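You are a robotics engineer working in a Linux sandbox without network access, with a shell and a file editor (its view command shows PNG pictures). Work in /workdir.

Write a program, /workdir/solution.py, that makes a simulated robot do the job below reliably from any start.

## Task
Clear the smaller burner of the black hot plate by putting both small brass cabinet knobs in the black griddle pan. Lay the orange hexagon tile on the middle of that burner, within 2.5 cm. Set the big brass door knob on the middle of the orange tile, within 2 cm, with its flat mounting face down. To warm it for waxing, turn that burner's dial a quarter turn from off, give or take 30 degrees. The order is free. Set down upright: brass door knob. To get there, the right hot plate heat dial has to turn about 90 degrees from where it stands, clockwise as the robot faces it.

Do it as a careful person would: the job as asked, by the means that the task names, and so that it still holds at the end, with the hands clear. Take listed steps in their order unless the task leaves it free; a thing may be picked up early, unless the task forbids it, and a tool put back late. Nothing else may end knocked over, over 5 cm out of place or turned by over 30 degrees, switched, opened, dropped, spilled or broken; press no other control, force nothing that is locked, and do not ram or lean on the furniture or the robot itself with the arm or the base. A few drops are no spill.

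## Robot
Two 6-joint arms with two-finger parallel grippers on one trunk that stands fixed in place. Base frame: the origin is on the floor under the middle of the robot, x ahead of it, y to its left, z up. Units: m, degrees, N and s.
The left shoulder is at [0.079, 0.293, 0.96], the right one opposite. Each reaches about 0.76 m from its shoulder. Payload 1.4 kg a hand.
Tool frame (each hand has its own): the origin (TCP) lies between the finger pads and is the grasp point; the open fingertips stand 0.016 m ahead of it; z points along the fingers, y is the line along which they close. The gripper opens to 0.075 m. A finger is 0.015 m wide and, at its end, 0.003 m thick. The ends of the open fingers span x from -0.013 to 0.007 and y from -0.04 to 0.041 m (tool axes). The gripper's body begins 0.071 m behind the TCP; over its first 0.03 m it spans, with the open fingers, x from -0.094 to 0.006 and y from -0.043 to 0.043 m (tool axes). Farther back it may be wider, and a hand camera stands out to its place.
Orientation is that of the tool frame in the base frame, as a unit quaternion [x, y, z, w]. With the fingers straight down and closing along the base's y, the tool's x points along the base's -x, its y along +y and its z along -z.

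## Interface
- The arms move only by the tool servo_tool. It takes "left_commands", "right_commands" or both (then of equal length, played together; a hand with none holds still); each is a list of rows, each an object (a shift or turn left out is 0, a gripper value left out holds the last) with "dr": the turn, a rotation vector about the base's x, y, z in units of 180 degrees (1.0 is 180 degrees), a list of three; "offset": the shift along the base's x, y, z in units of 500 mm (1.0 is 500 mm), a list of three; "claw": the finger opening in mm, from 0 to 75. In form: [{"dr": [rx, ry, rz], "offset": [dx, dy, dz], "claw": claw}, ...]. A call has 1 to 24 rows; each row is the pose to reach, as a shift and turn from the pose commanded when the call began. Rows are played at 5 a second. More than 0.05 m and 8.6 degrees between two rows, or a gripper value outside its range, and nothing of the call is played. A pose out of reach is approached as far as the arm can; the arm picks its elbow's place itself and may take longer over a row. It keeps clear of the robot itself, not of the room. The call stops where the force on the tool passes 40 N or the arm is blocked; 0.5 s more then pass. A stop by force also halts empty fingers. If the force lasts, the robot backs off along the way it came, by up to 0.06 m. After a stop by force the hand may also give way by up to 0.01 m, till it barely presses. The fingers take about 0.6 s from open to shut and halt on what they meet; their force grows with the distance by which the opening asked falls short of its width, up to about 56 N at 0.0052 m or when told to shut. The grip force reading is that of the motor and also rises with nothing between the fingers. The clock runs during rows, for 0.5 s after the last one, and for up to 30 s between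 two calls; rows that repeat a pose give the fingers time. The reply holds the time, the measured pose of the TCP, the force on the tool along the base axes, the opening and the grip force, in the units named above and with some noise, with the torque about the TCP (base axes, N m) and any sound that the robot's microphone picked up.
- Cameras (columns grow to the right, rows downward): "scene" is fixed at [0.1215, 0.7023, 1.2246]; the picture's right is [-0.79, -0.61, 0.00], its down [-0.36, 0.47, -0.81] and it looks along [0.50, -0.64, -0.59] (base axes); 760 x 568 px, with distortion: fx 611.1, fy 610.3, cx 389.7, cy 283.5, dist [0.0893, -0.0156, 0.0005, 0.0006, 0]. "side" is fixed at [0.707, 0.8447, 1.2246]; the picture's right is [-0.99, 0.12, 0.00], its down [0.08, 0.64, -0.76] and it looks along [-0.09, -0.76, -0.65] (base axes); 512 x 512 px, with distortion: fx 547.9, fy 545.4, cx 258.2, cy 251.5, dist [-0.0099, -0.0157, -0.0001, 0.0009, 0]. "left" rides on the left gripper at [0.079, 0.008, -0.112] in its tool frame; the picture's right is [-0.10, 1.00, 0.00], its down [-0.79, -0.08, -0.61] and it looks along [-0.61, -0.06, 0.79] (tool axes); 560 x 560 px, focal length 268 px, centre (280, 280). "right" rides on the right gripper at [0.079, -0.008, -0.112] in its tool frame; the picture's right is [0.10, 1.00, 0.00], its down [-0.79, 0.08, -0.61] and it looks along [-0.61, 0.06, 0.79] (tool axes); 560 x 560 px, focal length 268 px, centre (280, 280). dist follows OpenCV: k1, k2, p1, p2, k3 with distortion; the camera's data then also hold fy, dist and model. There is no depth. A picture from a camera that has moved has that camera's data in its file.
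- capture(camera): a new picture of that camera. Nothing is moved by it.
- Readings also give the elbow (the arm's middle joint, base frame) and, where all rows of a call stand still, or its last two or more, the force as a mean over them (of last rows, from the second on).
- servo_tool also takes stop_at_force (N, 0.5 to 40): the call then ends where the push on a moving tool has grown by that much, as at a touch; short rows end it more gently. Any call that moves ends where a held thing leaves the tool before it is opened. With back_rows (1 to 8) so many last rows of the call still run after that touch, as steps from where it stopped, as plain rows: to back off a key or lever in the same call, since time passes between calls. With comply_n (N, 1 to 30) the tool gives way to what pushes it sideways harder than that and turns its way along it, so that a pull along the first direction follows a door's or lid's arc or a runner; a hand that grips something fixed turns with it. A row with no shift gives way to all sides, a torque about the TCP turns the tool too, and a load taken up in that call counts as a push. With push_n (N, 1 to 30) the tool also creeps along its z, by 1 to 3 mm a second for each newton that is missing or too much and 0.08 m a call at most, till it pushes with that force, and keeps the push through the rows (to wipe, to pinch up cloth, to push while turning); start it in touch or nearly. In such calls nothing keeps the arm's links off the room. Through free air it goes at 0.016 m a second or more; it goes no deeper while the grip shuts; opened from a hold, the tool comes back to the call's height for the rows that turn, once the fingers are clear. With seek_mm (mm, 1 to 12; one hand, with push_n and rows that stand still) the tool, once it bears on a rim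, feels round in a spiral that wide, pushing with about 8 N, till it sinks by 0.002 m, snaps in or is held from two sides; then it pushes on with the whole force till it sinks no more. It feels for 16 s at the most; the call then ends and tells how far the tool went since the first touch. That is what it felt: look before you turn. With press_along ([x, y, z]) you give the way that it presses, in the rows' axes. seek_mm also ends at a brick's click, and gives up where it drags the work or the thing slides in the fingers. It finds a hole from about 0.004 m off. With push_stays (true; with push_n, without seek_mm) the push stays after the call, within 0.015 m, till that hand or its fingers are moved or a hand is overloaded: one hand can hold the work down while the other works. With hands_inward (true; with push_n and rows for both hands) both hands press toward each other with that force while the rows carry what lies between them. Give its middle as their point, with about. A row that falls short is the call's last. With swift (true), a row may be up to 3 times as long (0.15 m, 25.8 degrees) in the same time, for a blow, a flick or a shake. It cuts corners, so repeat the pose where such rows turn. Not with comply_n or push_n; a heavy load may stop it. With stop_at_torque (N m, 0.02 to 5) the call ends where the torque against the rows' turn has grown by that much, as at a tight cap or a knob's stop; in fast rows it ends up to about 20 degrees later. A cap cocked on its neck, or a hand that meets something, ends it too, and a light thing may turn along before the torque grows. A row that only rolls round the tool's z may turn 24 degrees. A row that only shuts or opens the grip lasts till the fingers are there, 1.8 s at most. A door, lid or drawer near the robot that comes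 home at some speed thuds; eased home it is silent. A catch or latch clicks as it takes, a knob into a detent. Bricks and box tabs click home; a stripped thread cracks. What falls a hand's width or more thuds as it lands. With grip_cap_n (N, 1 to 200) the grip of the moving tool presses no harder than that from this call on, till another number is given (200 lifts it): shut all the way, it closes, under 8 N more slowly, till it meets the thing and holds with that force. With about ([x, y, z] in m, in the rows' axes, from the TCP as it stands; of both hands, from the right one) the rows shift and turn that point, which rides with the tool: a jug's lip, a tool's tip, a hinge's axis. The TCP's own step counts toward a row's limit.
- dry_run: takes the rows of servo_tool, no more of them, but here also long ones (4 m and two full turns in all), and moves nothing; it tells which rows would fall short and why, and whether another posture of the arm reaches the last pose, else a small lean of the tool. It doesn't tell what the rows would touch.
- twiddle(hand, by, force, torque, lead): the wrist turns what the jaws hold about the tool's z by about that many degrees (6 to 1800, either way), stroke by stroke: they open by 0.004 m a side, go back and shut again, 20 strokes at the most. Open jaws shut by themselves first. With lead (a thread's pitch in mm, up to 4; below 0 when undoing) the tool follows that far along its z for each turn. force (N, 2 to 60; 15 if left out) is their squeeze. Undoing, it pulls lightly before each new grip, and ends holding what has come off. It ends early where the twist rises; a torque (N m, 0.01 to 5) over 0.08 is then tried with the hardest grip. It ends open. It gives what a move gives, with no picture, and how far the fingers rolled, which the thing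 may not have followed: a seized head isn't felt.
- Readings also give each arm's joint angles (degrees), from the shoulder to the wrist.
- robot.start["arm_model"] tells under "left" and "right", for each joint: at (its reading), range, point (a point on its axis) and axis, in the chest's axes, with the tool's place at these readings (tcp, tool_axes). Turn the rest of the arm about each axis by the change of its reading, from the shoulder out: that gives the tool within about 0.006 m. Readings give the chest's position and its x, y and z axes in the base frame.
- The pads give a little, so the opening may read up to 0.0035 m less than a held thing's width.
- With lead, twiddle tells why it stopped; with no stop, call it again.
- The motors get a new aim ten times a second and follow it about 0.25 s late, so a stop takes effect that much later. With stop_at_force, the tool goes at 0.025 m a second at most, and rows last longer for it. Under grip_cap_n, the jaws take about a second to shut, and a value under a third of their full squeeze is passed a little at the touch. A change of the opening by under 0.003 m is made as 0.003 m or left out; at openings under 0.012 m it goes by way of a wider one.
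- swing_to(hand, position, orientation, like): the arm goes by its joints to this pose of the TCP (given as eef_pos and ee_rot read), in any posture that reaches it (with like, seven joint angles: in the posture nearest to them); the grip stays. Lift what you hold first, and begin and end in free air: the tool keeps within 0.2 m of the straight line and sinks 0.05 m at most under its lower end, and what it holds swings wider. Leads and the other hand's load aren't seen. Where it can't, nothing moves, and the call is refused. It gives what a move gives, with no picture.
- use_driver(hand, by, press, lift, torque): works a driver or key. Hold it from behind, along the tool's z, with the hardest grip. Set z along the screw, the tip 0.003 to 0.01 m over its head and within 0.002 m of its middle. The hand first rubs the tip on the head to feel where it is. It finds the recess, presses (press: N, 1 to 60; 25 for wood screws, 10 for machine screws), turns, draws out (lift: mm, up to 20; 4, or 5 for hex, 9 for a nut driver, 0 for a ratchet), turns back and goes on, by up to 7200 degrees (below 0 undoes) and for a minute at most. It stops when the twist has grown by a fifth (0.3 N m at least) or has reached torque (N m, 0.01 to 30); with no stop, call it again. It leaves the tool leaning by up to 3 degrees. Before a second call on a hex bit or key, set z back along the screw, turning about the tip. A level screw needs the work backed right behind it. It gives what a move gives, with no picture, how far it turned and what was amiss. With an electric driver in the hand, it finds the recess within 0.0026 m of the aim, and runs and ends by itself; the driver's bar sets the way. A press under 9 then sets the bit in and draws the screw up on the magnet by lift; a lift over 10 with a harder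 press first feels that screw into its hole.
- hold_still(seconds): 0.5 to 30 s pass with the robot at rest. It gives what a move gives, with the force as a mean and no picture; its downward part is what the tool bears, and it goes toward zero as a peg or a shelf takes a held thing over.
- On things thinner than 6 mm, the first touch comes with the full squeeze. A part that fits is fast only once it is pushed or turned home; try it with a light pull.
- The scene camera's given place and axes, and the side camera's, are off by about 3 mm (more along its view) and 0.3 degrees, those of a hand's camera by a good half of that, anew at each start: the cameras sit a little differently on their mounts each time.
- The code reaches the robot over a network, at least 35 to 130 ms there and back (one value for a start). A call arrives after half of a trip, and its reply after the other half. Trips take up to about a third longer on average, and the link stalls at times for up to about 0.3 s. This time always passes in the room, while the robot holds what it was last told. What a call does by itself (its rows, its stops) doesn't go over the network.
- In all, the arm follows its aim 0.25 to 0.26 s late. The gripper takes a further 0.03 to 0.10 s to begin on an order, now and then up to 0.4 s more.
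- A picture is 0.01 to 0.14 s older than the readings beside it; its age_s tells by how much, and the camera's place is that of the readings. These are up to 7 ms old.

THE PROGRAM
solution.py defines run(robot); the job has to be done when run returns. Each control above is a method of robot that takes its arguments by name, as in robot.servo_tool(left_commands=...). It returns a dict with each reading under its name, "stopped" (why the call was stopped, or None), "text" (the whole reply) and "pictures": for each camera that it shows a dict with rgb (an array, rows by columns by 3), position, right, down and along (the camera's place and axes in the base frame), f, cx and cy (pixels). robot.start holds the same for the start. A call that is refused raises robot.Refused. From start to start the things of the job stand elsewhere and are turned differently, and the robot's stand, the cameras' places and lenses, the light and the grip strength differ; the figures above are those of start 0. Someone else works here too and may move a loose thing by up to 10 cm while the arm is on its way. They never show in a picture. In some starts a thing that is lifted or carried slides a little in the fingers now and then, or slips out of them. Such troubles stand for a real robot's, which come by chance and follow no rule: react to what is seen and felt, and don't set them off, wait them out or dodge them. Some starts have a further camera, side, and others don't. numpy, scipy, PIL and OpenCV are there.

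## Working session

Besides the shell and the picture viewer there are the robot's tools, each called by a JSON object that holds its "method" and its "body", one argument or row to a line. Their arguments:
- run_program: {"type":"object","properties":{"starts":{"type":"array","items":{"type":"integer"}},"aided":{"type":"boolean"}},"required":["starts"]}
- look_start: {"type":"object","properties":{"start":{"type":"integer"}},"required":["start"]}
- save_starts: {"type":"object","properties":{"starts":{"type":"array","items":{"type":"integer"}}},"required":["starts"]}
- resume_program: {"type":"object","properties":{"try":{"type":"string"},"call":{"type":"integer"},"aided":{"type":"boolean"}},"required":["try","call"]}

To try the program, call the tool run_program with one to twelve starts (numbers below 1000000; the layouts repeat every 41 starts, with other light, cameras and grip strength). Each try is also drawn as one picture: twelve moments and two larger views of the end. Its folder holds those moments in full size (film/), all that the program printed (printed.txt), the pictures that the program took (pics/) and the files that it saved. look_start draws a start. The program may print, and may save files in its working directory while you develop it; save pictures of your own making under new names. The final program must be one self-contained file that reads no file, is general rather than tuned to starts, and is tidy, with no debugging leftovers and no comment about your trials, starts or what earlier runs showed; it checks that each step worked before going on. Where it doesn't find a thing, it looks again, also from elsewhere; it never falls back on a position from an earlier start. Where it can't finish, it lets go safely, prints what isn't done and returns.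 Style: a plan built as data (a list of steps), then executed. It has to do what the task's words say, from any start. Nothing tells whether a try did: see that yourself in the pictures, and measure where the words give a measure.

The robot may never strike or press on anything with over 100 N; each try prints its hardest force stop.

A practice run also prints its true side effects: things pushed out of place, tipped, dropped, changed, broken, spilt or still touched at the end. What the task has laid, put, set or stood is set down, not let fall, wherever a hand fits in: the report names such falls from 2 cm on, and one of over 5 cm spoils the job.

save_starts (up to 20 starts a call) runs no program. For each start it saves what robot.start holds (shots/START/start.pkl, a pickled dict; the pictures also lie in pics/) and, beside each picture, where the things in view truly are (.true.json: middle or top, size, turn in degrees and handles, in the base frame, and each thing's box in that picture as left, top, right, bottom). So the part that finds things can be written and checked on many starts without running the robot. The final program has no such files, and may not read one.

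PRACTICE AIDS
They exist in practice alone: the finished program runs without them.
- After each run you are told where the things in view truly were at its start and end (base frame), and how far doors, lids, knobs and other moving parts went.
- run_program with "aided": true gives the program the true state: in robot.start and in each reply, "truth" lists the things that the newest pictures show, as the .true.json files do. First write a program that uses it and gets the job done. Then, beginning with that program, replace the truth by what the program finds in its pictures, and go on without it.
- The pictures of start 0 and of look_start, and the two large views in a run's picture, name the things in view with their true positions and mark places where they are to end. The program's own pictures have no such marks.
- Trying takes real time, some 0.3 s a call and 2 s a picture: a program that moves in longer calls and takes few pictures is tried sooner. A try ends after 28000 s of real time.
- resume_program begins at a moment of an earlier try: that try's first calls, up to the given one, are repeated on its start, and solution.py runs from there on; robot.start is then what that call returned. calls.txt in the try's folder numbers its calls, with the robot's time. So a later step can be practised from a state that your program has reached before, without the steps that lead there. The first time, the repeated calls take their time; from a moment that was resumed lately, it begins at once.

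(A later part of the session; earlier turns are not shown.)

View /workdir/runs/061_start241/film.png

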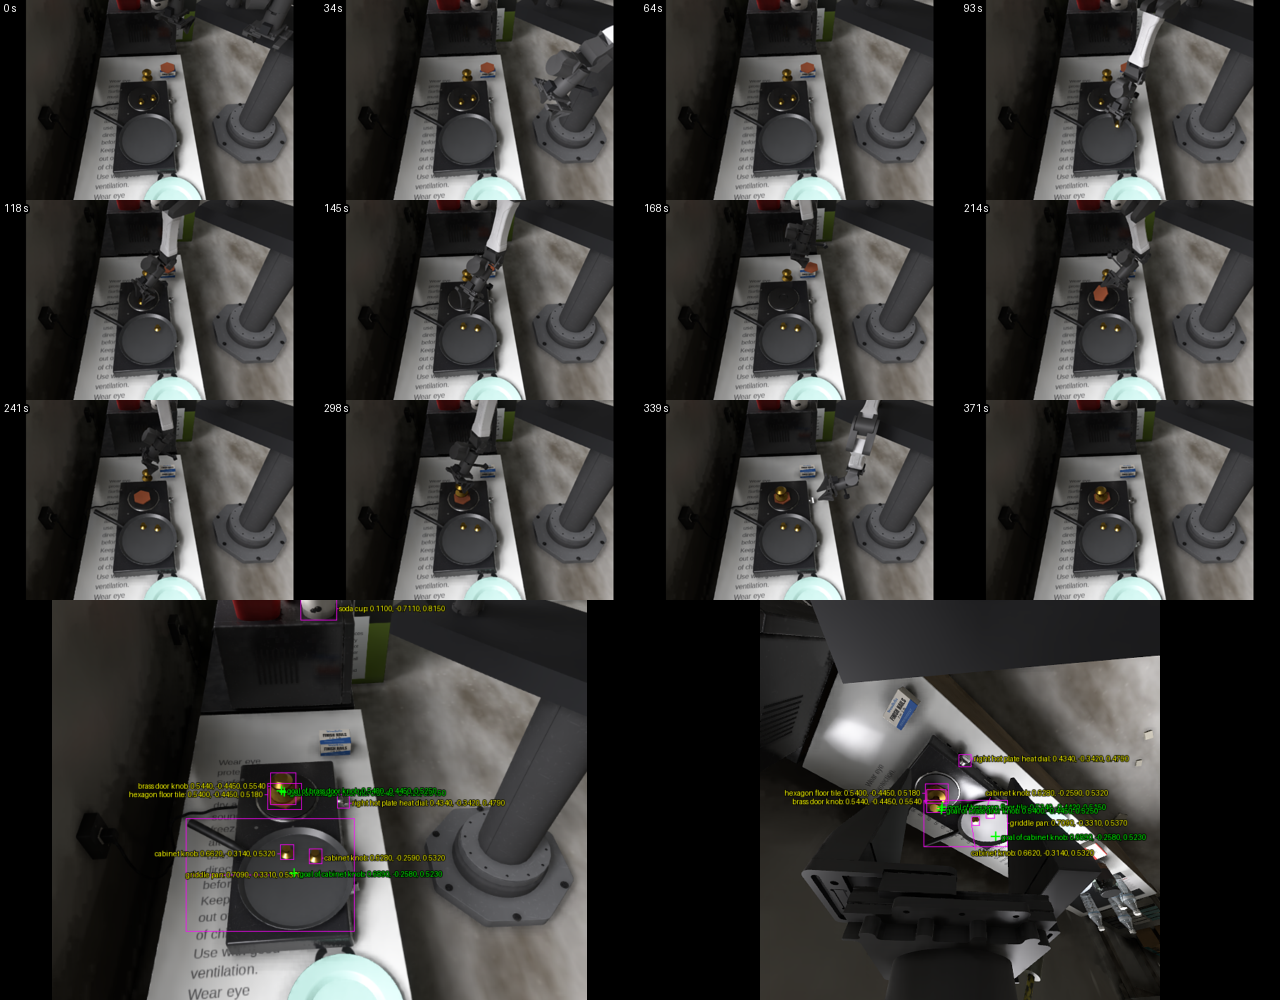

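{"method": "run_program", "body": {
  "starts": [252,253,254,255,256,257,258,259,260,261,262,263],
  "aided": false
}}

```text
start 252: the program ran to its end; ended at 308 s after 144 calls; force stops 0; side effects: none; picture: runs/062_start252/film.png
truly, at the start (base frame, m): cabinet knob middle [0.59, -0.07, 0.527], turned 180.0 degrees; griddle pan middle [0.686, 0.117, 0.537], turned -30.0 degrees; cabinet knob middle [0.65, -0.05, 0.527], turned 180.0 degrees; hexagon floor tile middle [0.5, -0.32, 0.493], turned 180.0 degrees; right plate top [0.64, -0.085, 0.515], turned -90.0 degrees; brass door knob middle [0.629, -0.282, 0.472], turned 36.0 degrees; right hot plate heat dial middle [0.499, -0.085, 0.479], turned to 210.0 degrees (shut 210.0, open 0.0); soda cup middle [0.53, -0.575, 0.815], turned 180.0 degrees; left hot plate heat dial middle [0.499, 0.165, 0.479], turned to 210.0 degrees (shut 210.0, open 0.0); finish nail box middle [0.5, -0.32, 0.465], turned 180.0 degrees; takeout box middle [0.7, -0.61, 0.77], turned -90.0 degrees; hot plate middle [0.635, 0.04, 0.477], turned -90.0 degrees
truly, at the end (base frame, m): cabinet knob middle [0.623, 0.187, 0.532], turned -162.0 degrees; griddle pan middle [0.686, 0.117, 0.537], turned -30.0 degrees; cabinet knob middle [0.56, 0.117, 0.532], turned -162.0 degrees; hexagon floor tile middle [0.645, -0.082, 0.518], turned 170.0 degrees; right plate top [0.64, -0.085, 0.515], turned -90.0 degrees; brass door knob middle [0.645, -0.082, 0.554], turned 55.0 degrees; right hot plate heat dial middle [0.498, -0.085, 0.479], turned to 118.7 degrees (shut 210.0, open 0.0)
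truly, parts that move: right hot plate heat dial turns from 210 (shut) to 0 (open) degrees: 210 at the start, 118.7 to 210 on the way, 118.7 at the end; left hot plate heat dial turns from 210 (shut) to 0 (open) degrees: 210 at the start, 210 to 210 on the way, 210 at the end; microwave door turns from 0 (shut) to 100 (open) degrees: 0 at the start, 0 to 0 on the way, 0 at the end
Next: one cabinet knob in the pan
Next: both cabinet knobs in the pan
Next: the tile drawn over an edge
Next: the tile on the burner
Next: the door knob upright on the tile's middle
Next: the dial a quarter turn from off
The job is done.

start 253: the program ran to its end; ended at 400 s after 157 calls; force stops 0; side effects: cabinet knob was let fall 3 cm into its place; picture: runs/062_start253/film.png
truly, at the start (base frame, m): cabinet knob middle [0.59, 0.03, 0.527], turned 180.0 degrees; griddle pan middle [0.686, 0.217, 0.537], turned -30.0 degrees; cabinet knob middle [0.65, 0.05, 0.527], turned 180.0 degrees; hexagon floor tile middle [0.5, -0.22, 0.493], turned 180.0 degrees; right plate top [0.64, 0.015, 0.515], turned -90.0 degrees; brass door knob middle [0.603, -0.225, 0.472], turned 71.0 degrees; right hot plate heat dial middle [0.499, 0.015, 0.479], turned to 210.0 degrees (shut 210.0, open 0.0); soda cup middle [0.53, -0.475, 0.815], turned 180.0 degrees; left hot plate heat dial middle [0.499, 0.265, 0.479], turned to 210.0 degrees (shut 210.0, open 0.0); finish nail box middle [0.5, -0.22, 0.465], turned 180.0 degrees
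truly, at the end (base frame, m): cabinet knob middle [0.614, 0.297, 0.532], turned -165.0 degrees; griddle pan middle [0.674, 0.22, 0.537], turned -35.0 degrees; cabinet knob middle [0.636, 0.123, 0.517], turned -171.0 degrees; hexagon floor tile middle [0.5, -0.22, 0.493], turned 180.0 degrees; right plate top [0.611, 0.023, 0.515], turned -95.0 degrees; brass door knob middle [0.603, -0.225, 0.472], turned 71.0 degrees; right hot plate heat dial middle [0.47, 0.035, 0.479], turned to 210.0 degrees (shut 210.0, open 0.0); soda cup middle [0.53, -0.475, 0.815], turned 180.0 degrees
truly, parts that move: right hot plate heat dial turns from 210 (shut) to 0 (open) degrees: 210 at the start, 210 to 210 on the way, 210 at the end; left hot plate heat dial turns from 210 (shut) to 0 (open) degrees: 210 at the start, 210 to 210 on the way, 210 at the end
Next: one cabinet knob in the pan
Trouble: the left arm was stopped: stopped in row 6 (left hand): the held thing left the tool; the commanded pose is now the measured one
Next: one cabinet knob in the pan
Next: both cabinet knobs in the pan
Trouble: the left arm was stopped: stopped in row 8 (left hand): the held thing left the tool; the commanded pose is now the measured one
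Next: both cabinet knobs in the pan
Next: both cabinet knobs in the pan
Trouble: no arm can carry it there
Next: both cabinet knobs in the pan
Trouble: no arm can carry it there
Next: both cabinet knobs in the pan
Trouble: no arm can carry it there
Next: both cabinet knobs in the pan
Trouble: no arm can carry it there
Next: both cabinet knobs in the pan
Trouble: no arm can carry it there
Next: both cabinet knobs in the pan
Trouble: no arm can carry it there
Next: both cabinet knobs in the pan
Trouble: no arm can carry it there
Next: both cabinet knobs in the pan
Trouble: no arm can carry it there
Not done: both cabinet knobs in the pan; the tile drawn over an edge; the tile on the burner; the tile on the burner's middle; the door knob upright on the tile's middle; the dial a quarter turn from off

start 254: the program ran to its end; ended at 332 s after 147 calls; force stops 0; side effects: none; picture: runs/062_start254/film.png
truly, at the start (base frame, m): cabinet knob middle [0.54, -0.12, 0.527], turned 180.0 degrees; griddle pan middle [0.636, 0.067, 0.537], turned -30.0 degrees; cabinet knob middle [0.6, -0.1, 0.527], turned 180.0 degrees; hexagon floor tile middle [0.45, -0.37, 0.493], turned 180.0 degrees; right plate top [0.59, -0.135, 0.515], turned -90.0 degrees; brass door knob middle [0.569, -0.363, 0.472], turned -56.0 degrees; right hot plate heat dial middle [0.448, -0.135, 0.479], turned to 210.0 degrees (shut 210.0, open 0.0); finish nail box middle [0.45, -0.37, 0.465], turned 180.0 degrees; left hot plate heat dial middle [0.449, 0.115, 0.479], turned to 210.0 degrees (shut 210.0, open 0.0); soda cup middle [0.48, -0.625, 0.815], turned 180.0 degrees; hot plate middle [0.585, -0.01, 0.477], turned -90.0 degrees
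truly, at the end (base frame, m): cabinet knob middle [0.506, 0.105, 0.532], turned -158.0 degrees; griddle pan middle [0.636, 0.067, 0.537], turned -30.0 degrees; cabinet knob middle [0.538, 0.051, 0.532], turned -168.0 degrees; hexagon floor tile middle [0.596, -0.132, 0.518], turned 173.0 degrees; right plate top [0.59, -0.135, 0.515], turned -90.0 degrees; brass door knob middle [0.597, -0.133, 0.554], turned -30.0 degrees; right hot plate heat dial middle [0.448, -0.135, 0.479], turned to 122.3 degrees (shut 210.0, open 0.0); soda cup middle [0.48, -0.625, 0.815], turned 180.0 degrees
truly, parts that move: right hot plate heat dial turns from 210 (shut) to 0 (open) degrees: 210 at the start, 122.3 to 210 on the way, 122.3 at the end; left hot plate heat dial turns from 210 (shut) to 0 (open) degrees: 210 at the start, 210 to 210 on the way, 210 at the end; microwave door turns from 0 (shut) to 100 (open) degrees: 0 at the start, 0 to 0 on the way, 0 at the end
Next: one cabinet knob in the pan
Next: both cabinet knobs in the pan
Trouble: the second cabinet knob is no longer where it was
Next: both cabinet knobs in the pan
Next: the tile drawn over an edge
Next: the tile on the burner
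Next: the door knob upright on the tile's middle
Next: the dial a quarter turn from off
The job is done.

start 255: the program ran to its end; ended at 397 s after 184 calls; force stops 0; side effects: none; picture: runs/062_start255/film.png
truly, at the start (base frame, m): cabinet knob middle [0.49, 0.13, 0.527], turned -180.0 degrees; griddle pan middle [0.586, 0.317, 0.537], turned -30.0 degrees; cabinet knob middle [0.55, 0.15, 0.527], turned -180.0 degrees; hexagon floor tile middle [0.4, -0.12, 0.493], turned 180.0 degrees; right plate top [0.54, 0.115, 0.515], turned -90.0 degrees; brass door knob middle [0.498, -0.176, 0.472], turned 70.0 degrees; right hot plate heat dial middle [0.399, 0.115, 0.479], turned to 210.0 degrees (shut 210.0, open 0.0); soda cup middle [0.43, -0.375, 0.815], turned 180.0 degrees; finish nail box middle [0.4, -0.12, 0.465], turned 180.0 degrees; takeout box middle [0.6, -0.41, 0.77], turned -90.0 degrees; left hot plate heat dial middle [0.399, 0.365, 0.479], turned to 210.0 degrees (shut 210.0, open 0.0); hot plate middle [0.535, 0.24, 0.477], turned -90.0 degrees
truly, at the end (base frame, m): cabinet knob middle [0.519, 0.388, 0.532], turned -147.0 degrees; griddle pan middle [0.585, 0.317, 0.537], turned -30.0 degrees; cabinet knob middle [0.521, 0.32, 0.532], turned -159.0 degrees; hexagon floor tile middle [0.546, 0.114, 0.518], turned -125.0 degrees; right plate top [0.54, 0.115, 0.515], turned -90.0 degrees; brass door knob middle [0.548, 0.115, 0.554], turned 95.0 degrees; right hot plate heat dial middle [0.398, 0.115, 0.479], turned to 115.1 degrees (shut 210.0, open 0.0); soda cup middle [0.43, -0.375, 0.815], turned 180.0 degrees; takeout box middle [0.47, -0.59, 0.76], turned -90.0 degrees; takeout box middle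 [0.6, -0.41, 0.77], turned -90.0 degrees; microwave door middle [0.348, -0.514, 0.591], turned to 0.0 degrees (shut 0.0, open 100.0)
truly, parts that move: right hot plate heat dial turns from 210 (shut) to 0 (open) degrees: 210 at the start, 115.1 to 210 on the way, 115.1 at the end; left hot plate heat dial turns from 210 (shut) to 0 (open) degrees: 210 at the start, 210 to 210 on the way, 210 at the end; microwave door turns from 0 (shut) to 100 (open) degrees: 0 at the start, 0 to 0 on the way, 0 at the end
Next: one cabinet knob in the pan
Next: both cabinet knobs in the pan
Next: the tile drawn over an edge
Next: the tile on the burner
Next: the door knob upright on the tile's middle
Next: the dial a quarter turn from off
Next: the dial a quarter turn from off
Next: the dial a quarter turn from off
Trouble: the dial does not stand as reckoned
Trouble while letting go: the left arm came too near the robot itself
The job is done.

start 256: the program ran to its end; ended at 338 s after 158 calls; force stops 0; side effects: none; picture: runs/062_start256/film.png
truly, at the start (base frame, m): cabinet knob middle [0.54, 0.03, 0.527], turned 180.0 degrees; griddle pan middle [0.636, 0.217, 0.537], turned -30.0 degrees; cabinet knob middle [0.6, 0.05, 0.527], turned 180.0 degrees; hexagon floor tile middle [0.45, -0.22, 0.493], turned 180.0 degrees; right plate top [0.59, 0.015, 0.515], turned -90.0 degrees; brass door knob middle [0.579, -0.286, 0.472], turned 13.0 degrees; right hot plate heat dial middle [0.449, 0.015, 0.479], turned to 210.0 degrees (shut 210.0, open 0.0); soda cup middle [0.48, -0.475, 0.815], turned 180.0 degrees; takeout box middle [0.65, -0.51, 0.77], turned -90.0 degrees; finish nail box middle [0.45, -0.22, 0.465], turned 180.0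 degrees; left hot plate heat dial middle [0.449, 0.265, 0.479], turned to 210.0 degrees (shut 210.0, open 0.0); microwave door middle [0.398, -0.614, 0.591], turned to 0.0 degrees (shut 0.0, open 100.0); hot plate middle [0.585, 0.14, 0.477], turned -90.0 degrees; takeout box middle [0.52, -0.69, 0.76], turned -90.0 degrees
truly, at the end (base frame, m): cabinet knob middle [0.567, 0.289, 0.532], turned -152.0 degrees; griddle pan middle [0.635, 0.217, 0.537], turned -30.0 degrees; cabinet knob middle [0.571, 0.218, 0.532], turned -164.0 degrees; hexagon floor tile middle [0.596, 0.014, 0.518], turned -123.0 degrees; right plate top [0.589, 0.015, 0.515], turned -90.0 degrees; brass door knob middle [0.599, 0.016, 0.554], turned 43.0 degrees; right hot plate heat dial middle [0.448, 0.015, 0.479], turned to 119.7 degrees (shut 210.0, open 0.0); soda cup middle [0.48, -0.475, 0.815], turned 180.0 degrees
truly, parts that move: right hot plate heat dial turns from 210 (shut) to 0 (open) degrees: 210 at the start, 119.7 to 210 on the way, 119.7 at the end; left hot plate heat dial turns from 210 (shut) to 0 (open) degrees: 210 at the start, 210 to 210 on the way, 210 at the end; microwave door turns from 0 (shut) to 100 (open) degrees: 0 at the start, 0 to 0 on the way, 0 at the end
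Next: one cabinet knob in the pan
Next: both cabinet knobs in the pan
Next: the tile drawn over an edge
Next: the tile on the burner
Next: the door knob upright on the tile's middle
Next: the dial a quarter turn from off
Next: the dial a quarter turn from off
The job is done.

start 257: the program ran to its end; ended at 327 s after 159 calls; force stops 0; side effects: none; picture: runs/062_start257/film.png
truly, at the start (base frame, m): cabinet knob middle [0.59, 0.03, 0.527], turned 180.0 degrees; griddle pan middle [0.686, 0.217, 0.537], turned -30.0 degrees; cabinet knob middle [0.65, 0.05, 0.527], turned 180.0 degrees; hexagon floor tile middle [0.5, -0.22, 0.493], turned 180.0 degrees; right plate top [0.64, 0.015, 0.515], turned -90.0 degrees; brass door knob middle [0.601, -0.26, 0.472], turned -21.0 degrees; right hot plate heat dial middle [0.499, 0.015, 0.479], turned to 210.0 degrees (shut 210.0, open 0.0); left hot plate heat dial middle [0.499, 0.265, 0.479], turned to 210.0 degrees (shut 210.0, open 0.0); soda cup middle [0.53, -0.475, 0.815], turned 180.0 degrees; hot plate middle [0.635, 0.14, 0.477], turned -90.0 degrees; finish nail box middle [0.5, -0.22, 0.465], turned 180.0 degrees
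truly, at the end (base frame, m): cabinet knob middle [0.62, 0.289, 0.532], turned -154.0 degrees; griddle pan middle [0.685, 0.217, 0.537], turned -30.0 degrees; cabinet knob middle [0.621, 0.218, 0.532], turned -166.0 degrees; hexagon floor tile middle [0.643, 0.013, 0.518], turned -125.0 degrees; right plate top [0.64, 0.015, 0.515], turned -90.0 degrees; brass door knob middle [0.641, 0.013, 0.554], turned -11.0 degrees; right hot plate heat dial middle [0.498, 0.015, 0.479], turned to 122.8 degrees (shut 210.0, open 0.0); soda cup middle [0.53, -0.475, 0.815], turned 180.0 degrees
truly, parts that move: right hot plate heat dial turns from 210 (shut) to 0 (open) degrees: 210 at the start, 122.8 to 210 on the way, 122.8 at the end; left hot plate heat dial turns from 210 (shut) to 0 (open) degrees: 210 at the start, 210 to 210 on the way, 210 at the end; microwave door turns from 0 (shut) to 100 (open) degrees: 0 at the start, 0 to 0 on the way, 0 at the end
Next: one cabinet knob in the pan
Next: both cabinet knobs in the pan
Next: the tile drawn over an edge
Next: the tile drawn over an edge
Next: the tile on the burner
Next: the door knob upright on the tile's middle
Next: the dial a quarter turn from off
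The job is done.

start 258: the program ran to its end; ended at 454 s after 200 calls; force stops 0; side effects: none; picture: runs/062_start258/film.png
truly, at the start (base frame, m): cabinet knob middle [0.54, 0.18, 0.527], turned 180.0 degrees; griddle pan middle [0.636, 0.367, 0.537], turned -30.0 degrees; cabinet knob middle [0.6, 0.2, 0.527], turned 180.0 degrees; hexagon floor tile middle [0.45, -0.07, 0.493], turned 180.0 degrees; right plate top [0.59, 0.165, 0.515], turned -90.0 degrees; brass door knob middle [0.565, -0.063, 0.472], turned 58.0 degrees; right hot plate heat dial middle [0.449, 0.165, 0.479], turned to 210.0 degrees (shut 210.0, open 0.0); soda cup middle [0.48, -0.325, 0.815], turned 180.0 degrees; finish nail box middle [0.45, -0.07, 0.465], turned 180.0 degrees; left hot plate heat dial middle [0.449, 0.415, 0.479], turned to 210.0 degrees (shut 210.0, open 0.0); hot plate middle [0.585, 0.29, 0.477], turned -90.0 degrees; takeout box middle [0.65, -0.36, 0.77], turned -90.0 degrees; microwave door middle [0.398, -0.464, 0.591], turned to 0.0 degrees (shut 0.0, open 100.0)
truly, at the end (base frame, m): cabinet knob middle [0.573, 0.438, 0.532], turned -144.0 degrees; griddle pan middle [0.636, 0.367, 0.537], turned -30.0 degrees; cabinet knob middle [0.571, 0.369, 0.532], turned -160.0 degrees; hexagon floor tile middle [0.596, 0.164, 0.518], turned -160.0 degrees; right plate top [0.59, 0.165, 0.515], turned -90.0 degrees; brass door knob middle [0.597, 0.162, 0.554], turned 100.0 degrees; right hot plate heat dial middle [0.448, 0.165, 0.479], turned to 118.7 degrees (shut 210.0, open 0.0); soda cup middle [0.48, -0.325, 0.815], turned 180.0 degrees; takeout box middle [0.52, -0.54, 0.76], turned -90.0 degrees; microwave door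 middle [0.398, -0.464, 0.591], turned to 0.0 degrees (shut 0.0, open 100.0); takeout box middle [0.65, -0.36, 0.77], turned -90.0 degrees
truly, parts that move: right hot plate heat dial turns from 210 (shut) to 0 (open) degrees: 210 at the start, 118.7 to 210 on the way, 118.7 at the end; left hot plate heat dial turns from 210 (shut) to 0 (open) degrees: 210 at the start, 210 to 210 on the way, 210 at the end; microwave door turns from 0 (shut) to 100 (open) degrees: 0 at the start, 0 to 0 on the way, 0 at the end
Next: one cabinet knob in the pan
Next: both cabinet knobs in the pan
Next: the tile drawn over an edge
Next: the tile on the burner
Next: the door knob upright on the tile's middle
Next: the door knob upright on the tile's middle
Trouble: the left arm was stopped: stopped in row 15 (left hand): the held thing left the tool; the commanded pose is now the measured one
Next: the door knob upright on the tile's middle
Next: the dial a quarter turn from off
The job is done.

start 259: the program ran to its end; ended at 454 s after 210 calls; force stops 0; side effects: none; picture: runs/062_start259/film.png
truly, at the start (base frame, m): cabinet knob middle [0.54, 0.08, 0.527], turned 180.0 degrees; griddle pan middle [0.636, 0.267, 0.537], turned -30.0 degrees; cabinet knob middle [0.6, 0.1, 0.527], turned 180.0 degrees; hexagon floor tile middle [0.45, -0.17, 0.493], turned 180.0 degrees; right plate top [0.59, 0.065, 0.515], turned -90.0 degrees; brass door knob middle [0.55, -0.211, 0.472], turned -29.0 degrees; right hot plate heat dial middle [0.449, 0.065, 0.479], turned to 210.0 degrees (shut 210.0, open 0.0); soda cup middle [0.48, -0.425, 0.815], turned 180.0 degrees; takeout box middle [0.65, -0.46, 0.77], turned -90.0 degrees; left hot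 plate heat dial middle [0.449, 0.315, 0.479], turned to 210.0 degrees (shut 210.0, open 0.0); finish nail box middle [0.45, -0.17, 0.465], turned 180.0 degrees; hot plate middle [0.585, 0.19, 0.477], turned -90.0 degrees; microwave door middle [0.398, -0.564, 0.591], turned to 0.0 degrees (shut 0.0, open 100.0); takeout box middle [0.52, -0.64, 0.76], turned -90.0 degrees
truly, at the end (base frame, m): cabinet knob middle [0.573, 0.337, 0.532], turned -151.0 degrees; griddle pan middle [0.635, 0.267, 0.537], turned -30.0 degrees; cabinet knob middle [0.588, 0.266, 0.532], turned -161.0 degrees; hexagon floor tile middle [0.593, 0.066, 0.518], turned -125.0 degrees; right plate top [0.589, 0.065, 0.515], turned -90.0 degrees; brass door knob middle [0.593, 0.065, 0.554], turned -2.0 degrees; right hot plate heat dial middle [0.448, 0.065, 0.479], turned to 122.6 degrees (shut 210.0, open 0.0); soda cup middle [0.48, -0.425, 0.815], turned 180.0 degrees; microwave door middle [0.398, -0.564, 0.591], turned to 0.0 degrees (shut 0.0, open 100.0); takeout box middle [0.52, -0.64, 0.76], turned -90.0 degrees; takeout box middle [0.65, -0.46, 0.77], turned -90.0 degrees
truly, parts that move: right hot plate heat dial turns from 210 (shut) to 0 (open) degrees: 210 at the start, 116.9 to 210 on the way, 122.6 at the end; left hot plate heat dial turns from 210 (shut) to 0 (open) degrees: 210 at the start, 210 to 210 on the way, 210 at the end; microwave door turns from 0 (shut) to 100 (open) degrees: 0 at the start, 0 to 0 on the way, 0 at the end
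Next: one cabinet knob in the pan
Next: both cabinet knobs in the pan
Trouble: the left arm was stopped: stopped in row 9 (left hand): the held thing left the tool; the commanded pose is now the measured one
Next: both cabinet knobs in the pan
Trouble: the first cabinet knob is no longer where it was
Next: both cabinet knobs in the pan
Next: the tile drawn over an edge
Next: the tile drawn over an edge
Next: the tile on the burner
Next: the door knob upright on the tile's middle
Next: the dial a quarter turn from off
Next: the dial a quarter turn from off
Next: the dial a quarter turn from off
The job is done.

start 260: the program ran to its end; ended at 316 s after 135 calls; force stops 0; side effects: none; picture: runs/062_start260/film.png
truly, at the start (base frame, m): cabinet knob middle [0.54, 0.08, 0.527], turned 180.0 degrees; griddle pan middle [0.636, 0.267, 0.537], turned -30.0 degrees; cabinet knob middle [0.6, 0.1, 0.527], turned 180.0 degrees; hexagon floor tile middle [0.45, -0.17, 0.493], turned 180.0 degrees; right plate top [0.59, 0.065, 0.515], turned -90.0 degrees; brass door knob middle [0.584, -0.238, 0.472], turned -152.0 degrees; right hot plate heat dial middle [0.449, 0.065, 0.479], turned to 210.0 degrees (shut 210.0, open 0.0); soda cup middle [0.48, -0.425, 0.815], turned 180.0 degrees; finish nail box middle [0.45, -0.17, 0.465], turned 180.0 degrees; left hot plate heat dial middle [0.449, 0.315, 0.479], turned to 210.0 degrees (shut 210.0, open 0.0); hot plate middle [0.585, 0.19, 0.477], turned -90.0 degrees; takeout box middle [0.65, -0.46, 0.77], turned -90.0 degrees
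truly, at the end (base frame, m): cabinet knob middle [0.574, 0.337, 0.532], turned -152.0 degrees; griddle pan middle [0.636, 0.267, 0.537], turned -30.0 degrees; cabinet knob middle [0.567, 0.268, 0.532], turned -162.0 degrees; hexagon floor tile middle [0.595, 0.068, 0.518], turned -126.0 degrees; right plate top [0.59, 0.065, 0.515], turned -90.0 degrees; brass door knob middle [0.594, 0.07, 0.554], turned -123.0 degrees; right hot plate heat dial middle [0.448, 0.065, 0.479], turned to 116.8 degrees (shut 210.0, open 0.0); soda cup middle [0.48, -0.425, 0.815], turned 180.0 degrees
truly, parts that move: right hot plate heat dial turns from 210 (shut) to 0 (open) degrees: 210 at the start, 116.8 to 210 on the way, 116.8 at the end; left hot plate heat dial turns from 210 (shut) to 0 (open) degrees: 210 at the start, 210 to 210 on the way, 210 at the end; microwave door turns from 0 (shut) to 100 (open) degrees: 0 at the start, 0 to 0 on the way, 0 at the end; microwave turntable turns from 0 (shut) to 90 (open) degrees: 0 at the start, 0 to 0 on the way, 0 at the end
Next: one cabinet knob in the pan
Next: both cabinet knobs in the pan
Next: the tile drawn over an edge
Next: the tile on the burner
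Next: the door knob upright on the tile's middle
Next: the dial a quarter turn from off
The job is done.

start 261: the program ran to its end; ended at 333 s after 154 calls; force stops 0; side effects: none; picture: runs/062_start261/film.png
truly, at the start (base frame, m): cabinet knob middle [0.54, 0.03, 0.527], turned 180.0 degrees; griddle pan middle [0.636, 0.217, 0.537], turned -30.0 degrees; cabinet knob middle [0.6, 0.05, 0.527], turned 180.0 degrees; hexagon floor tile middle [0.45, -0.22, 0.493], turned 180.0 degrees; right plate top [0.59, 0.015, 0.515], turned -90.0 degrees; brass door knob middle [0.577, -0.22, 0.472], turned 92.0 degrees; right hot plate heat dial middle [0.449, 0.015, 0.479], turned to 210.0 degrees (shut 210.0, open 0.0); soda cup middle [0.48, -0.475, 0.815], turned 180.0 degrees; left hot plate heat dial middle [0.449, 0.265, 0.479], turned to 210.0 degrees (shut 210.0, open 0.0); takeout box middle [0.65, -0.51, 0.77], turned -90.0 degrees; finish nail box middle [0.45, -0.22, 0.465], turned 180.0 degrees; hot plate middle [0.585, 0.14, 0.477], turned -90.0 degrees
truly, at the end (base frame, m): cabinet knob middle [0.571, 0.289, 0.532], turned -152.0 degrees; griddle pan middle [0.636, 0.217, 0.537], turned -30.0 degrees; cabinet knob middle [0.571, 0.219, 0.532], turned -164.0 degrees; hexagon floor tile middle [0.594, 0.016, 0.518], turned -119.0 degrees; right plate top [0.59, 0.015, 0.515], turned -90.0 degrees; brass door knob middle [0.595, 0.017, 0.554], turned 113.0 degrees; right hot plate heat dial middle [0.448, 0.015, 0.479], turned to 125.9 degrees (shut 210.0, open 0.0); soda cup middle [0.48, -0.475, 0.815], turned 180.0 degrees
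truly, parts that move: right hot plate heat dial turns from 210 (shut) to 0 (open) degrees: 210 at the start, 125.9 to 210 on the way, 125.9 at the end; left hot plate heat dial turns from 210 (shut) to 0 (open) degrees: 210 at the start, 210 to 210 on the way, 210 at the end; microwave door turns from 0 (shut) to 100 (open) degrees: 0 at the start, 0 to 0 on the way, 0 at the end
Next: one cabinet knob in the pan
Next: both cabinet knobs in the pan
Next: the tile drawn over an edge
Next: the tile on the burner
Next: the door knob upright on the tile's middle
Next: the dial a quarter turn from off
Next: the dial a quarter turn from off
The job is done.

start 262: the program ran to its end; ended at 739 s after 367 calls; force stops 1, the hardest at 40 N; side effects: none; picture: runs/062_start262/film.png
truly, at the start (base frame, m): cabinet knob middle [0.54, -0.02, 0.527], turned 180.0 degrees; griddle pan middle [0.636, 0.167, 0.537], turned -30.0 degrees; cabinet knob middle [0.6, 0.0, 0.527], turned 180.0 degrees; hexagon floor tile middle [0.45, -0.27, 0.493], turned 180.0 degrees; right plate top [0.59, -0.035, 0.515], turned -90.0 degrees; brass door knob middle [0.554, -0.283, 0.472], turned 91.0 degrees; right hot plate heat dial middle [0.449, -0.035, 0.479], turned to 210.0 degrees (shut 210.0, open 0.0); soda cup middle [0.48, -0.525, 0.815], turned 180.0 degrees; creamer jar lid middle [0.528, 0.622, 0.534], turned -110.0 degrees; takeout box middle [0.65, -0.56, 0.77], turned -90.0 degrees; plate middle [0.485, 0.47, 0.451], turned 180.0 degrees; creamer jar middle [0.528, 0.622, 0.489], turned -110.0 degrees; finish nail box middle [0.45, -0.27, 0.465], turned 180.0 degrees; sugar jar lid middle [0.535, 0.779, 0.554], turned -110.0 degrees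; left hot plate heat dial middle [0.449, 0.215, 0.479], turned to 210.0 degrees (shut 210.0, open 0.0)
truly, at the end (base frame, m): cabinet knob middle [0.581, 0.278, 0.532], turned -171.0 degrees; griddle pan middle [0.624, 0.189, 0.537], turned -48.0 degrees; cabinet knob middle [0.543, 0.153, 0.534], turned 44.0 degrees; hexagon floor tile middle [0.592, -0.04, 0.518], turned -121.0 degrees; right plate top [0.563, -0.033, 0.515], turned -93.0 degrees; brass door knob middle [0.593, -0.041, 0.554], turned 115.0 degrees; right hot plate heat dial middle [0.421, -0.025, 0.479], turned to 210.0 degrees (shut 210.0, open 0.0); soda cup middle [0.48, -0.525, 0.815], turned 180.0 degrees
truly, parts that move: right hot plate heat dial turns from 210 (shut) to 0 (open) degrees: 210 at the start, 184.9 to 210 on the way, 210 at the end; left hot plate heat dial turns from 210 (shut) to 0 (open) degrees: 210 at the start, 210 to 210 on the way, 210 at the end; microwave door turns from 0 (shut) to 100 (open) degrees: 0 at the start, 0 to 0 on the way, 0 at the end
Next: one cabinet knob in the pan
Next: both cabinet knobs in the pan
Trouble: the left arm was stopped: stopped in row 9 (left hand): the held thing left the tool; the commanded pose is now the measured one
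Next: both cabinet knobs in the pan
Trouble: the dial does not stand as reckoned
Trouble while letting go: the right arm came too near the robot itself
Next: both cabinet knobs in the pan
Trouble: the right arm came too near the robot itself
Next: both cabinet knobs in the pan
Trouble: the dial does not stand as reckoned
Next: both cabinet knobs in the pan
Trouble: the fingers did not meet the second cabinet knob
Next: both cabinet knobs in the pan
Trouble: the right arm came too near the robot itself
Next: both cabinet knobs in the pan
Next: both cabinet knobs in the pan
Trouble: the second cabinet knob is no longer where it was
Next: both cabinet knobs in the pan
Next: the tile drawn over an edge
Next: the tile on the burner
Next: the tile on the burner's middle
Trouble: no arm can push the tile
Next: the tile on the burner's middle
Next: the door knob upright on the tile's middle
Next: the dial a quarter turn from off
Trouble: the dial does not stand as reckoned
Next: the dial a quarter turn from off
Trouble: the left arm was stopped: stopped in row 8 (left hand): the force on the tool passed its limit at 40 N (the readings are from after the stop); the commanded pose is now the measured one
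Next: the dial a quarter turn from off
Trouble: the dial does not stand as reckoned
Next: the dial a quarter turn from off
Trouble: the dial does not stand as reckoned
Next: the dial a quarter turn from off
Trouble: the dial does not stand as reckoned
Next: the dial a quarter turn from off
Trouble: the dial does not stand as reckoned
Not done: the dial a quarter turn from off

start 263: the program ran to its end; ended at 447 s after 204 calls; force stops 0; side effects: none; picture: runs/062_start263/film.png
truly, at the start (base frame, m): cabinet knob middle [0.59, 0.03, 0.527], turned 180.0 degrees; griddle pan middle [0.686, 0.217, 0.537], turned -30.0 degrees; cabinet knob middle [0.65, 0.05, 0.527], turned 180.0 degrees; hexagon floor tile middle [0.5, -0.22, 0.493], turned 180.0 degrees; right plate top [0.64, 0.015, 0.515], turned -90.0 degrees; brass door knob middle [0.618, -0.259, 0.472], turned -149.0 degrees; right hot plate heat dial middle [0.499, 0.015, 0.479], turned to 210.0 degrees (shut 210.0, open 0.0); left hot plate heat dial middle [0.499, 0.265, 0.479], turned to 210.0 degrees (shut 210.0, open 0.0); soda cup middle [0.53, -0.475, 0.815], turned 180.0 degrees; hot plate middle [0.635, 0.14, 0.477], turned -90.0 degrees; finish nail box middle [0.5, -0.22, 0.465], turned 180.0 degrees
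truly, at the end (base frame, m): cabinet knob middle [0.616, 0.297, 0.532], turned -161.0 degrees; griddle pan middle [0.673, 0.22, 0.537], turned -35.0 degrees; cabinet knob middle [0.611, 0.227, 0.532], turned -167.0 degrees; hexagon floor tile middle [0.614, 0.028, 0.518], turned -122.0 degrees; right plate top [0.609, 0.023, 0.515], turned -95.0 degrees; brass door knob middle [0.615, 0.028, 0.554], turned -137.0 degrees; right hot plate heat dial middle [0.468, 0.036, 0.479], turned to 118.8 degrees (shut 210.0, open 0.0); soda cup middle [0.53, -0.475, 0.815], turned 180.0 degrees
truly, parts that move: right hot plate heat dial turns from 210 (shut) to 0 (open) degrees: 210 at the start, 118.8 to 210 on the way, 118.8 at the end; left hot plate heat dial turns from 210 (shut) to 0 (open) degrees: 210 at the start, 210 to 210 on the way, 210 at the end; microwave door turns from 0 (shut) to 100 (open) degrees: 0 at the start, 0 to 0 on the way, 0 at the end
Next: one cabinet knob in the pan
Next: both cabinet knobs in the pan
Next: both cabinet knobs in the pan
Next: the tile drawn over an edge
Next: the tile drawn over an edge
Next: the tile on the burner
Next: the door knob upright on the tile's middle
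Next: the dial a quarter turn from off
Next: the dial a quarter turn from off
The job is done.
```

View /workdir/runs/062_start262/film.png

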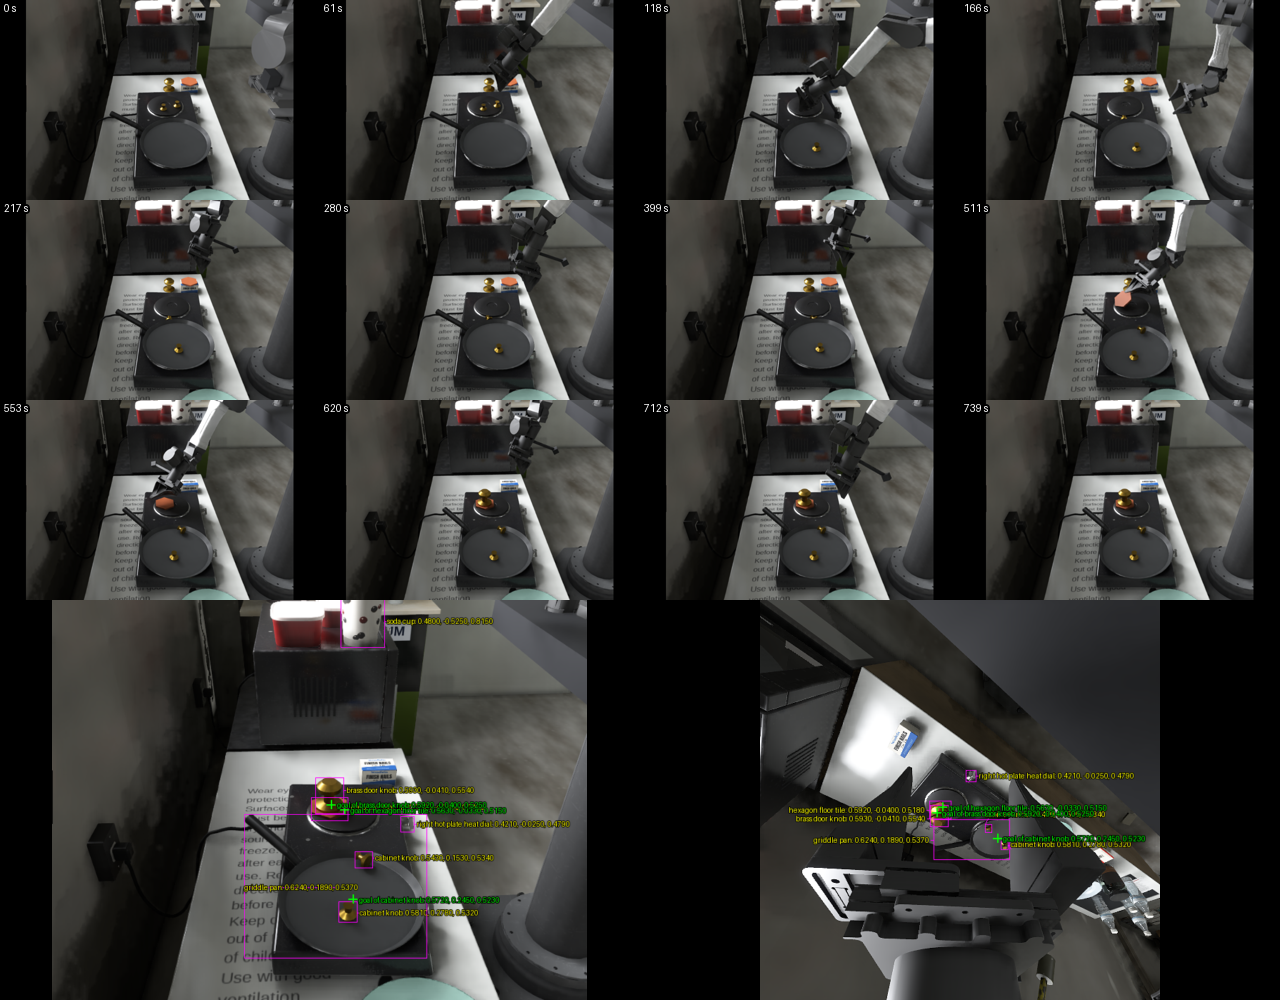

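```bash
cd /workdir/runs && cp ../solution.py ../dev/keep_062.py; mkdir -p ../dev/bak062; cp ../dev/p?.py ../dev/bak062/; head -5 062_start262/calls.txt | cut -c1-200; grep -n -i 'stop' 062_start262/calls.txt | cut -c1-160 | head; grep -n -i 'stop' 062_start253/calls.txt | cut -c1-160 | head;  ls 062_start262/pics | grep png | wc -l; ls 062_start262/pics | grep png | head -70 | tr '\n' ' '
```

```text
1 0.1 s capture
2 0.3 s capture
3 0.4 s capture
4 0.8 s capture
5 17.8 s servo_tool
119
000_left.png 000_right.png 000_scene.png 000_side.png 001_scene.png 002_side.png 003_left.png 004_right.png 008_right.png 012_left.png 013_left.png 015_scene.png 016_side.png 019_left.png 021_left.png 035_left.png 046_left.png 047_scene.png 048_side.png 051_left.png 053_left.png 072_left.png 073_scene.png 074_side.png 079_right.png 081_right.png 086_right.png 087_scene.png 088_side.png 090_right.png 093_right.png 116_right.png 117_scene.png 118_side.png 120_right.png 122_right.png 126_right.png 127_scene.png 128_side.png 132_left.png 134_left.png 148_left.png 149_scene.png 150_side.png 154_right.png 157_right.png 184_right.png 185_scene.png 186_side.png 188_right.png 190_right.png 208_right.png 209_scene.png 210_side.png 212_right.png 215_right.png 216_scene.png 217_side.png 219_right.png 221_right.png 240_right.png 251_right.png 252_scene.png 253_side.png 255_right.png 263_right.png 265_scene.png 266_side.png 268_right.png 279_right.png 
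```

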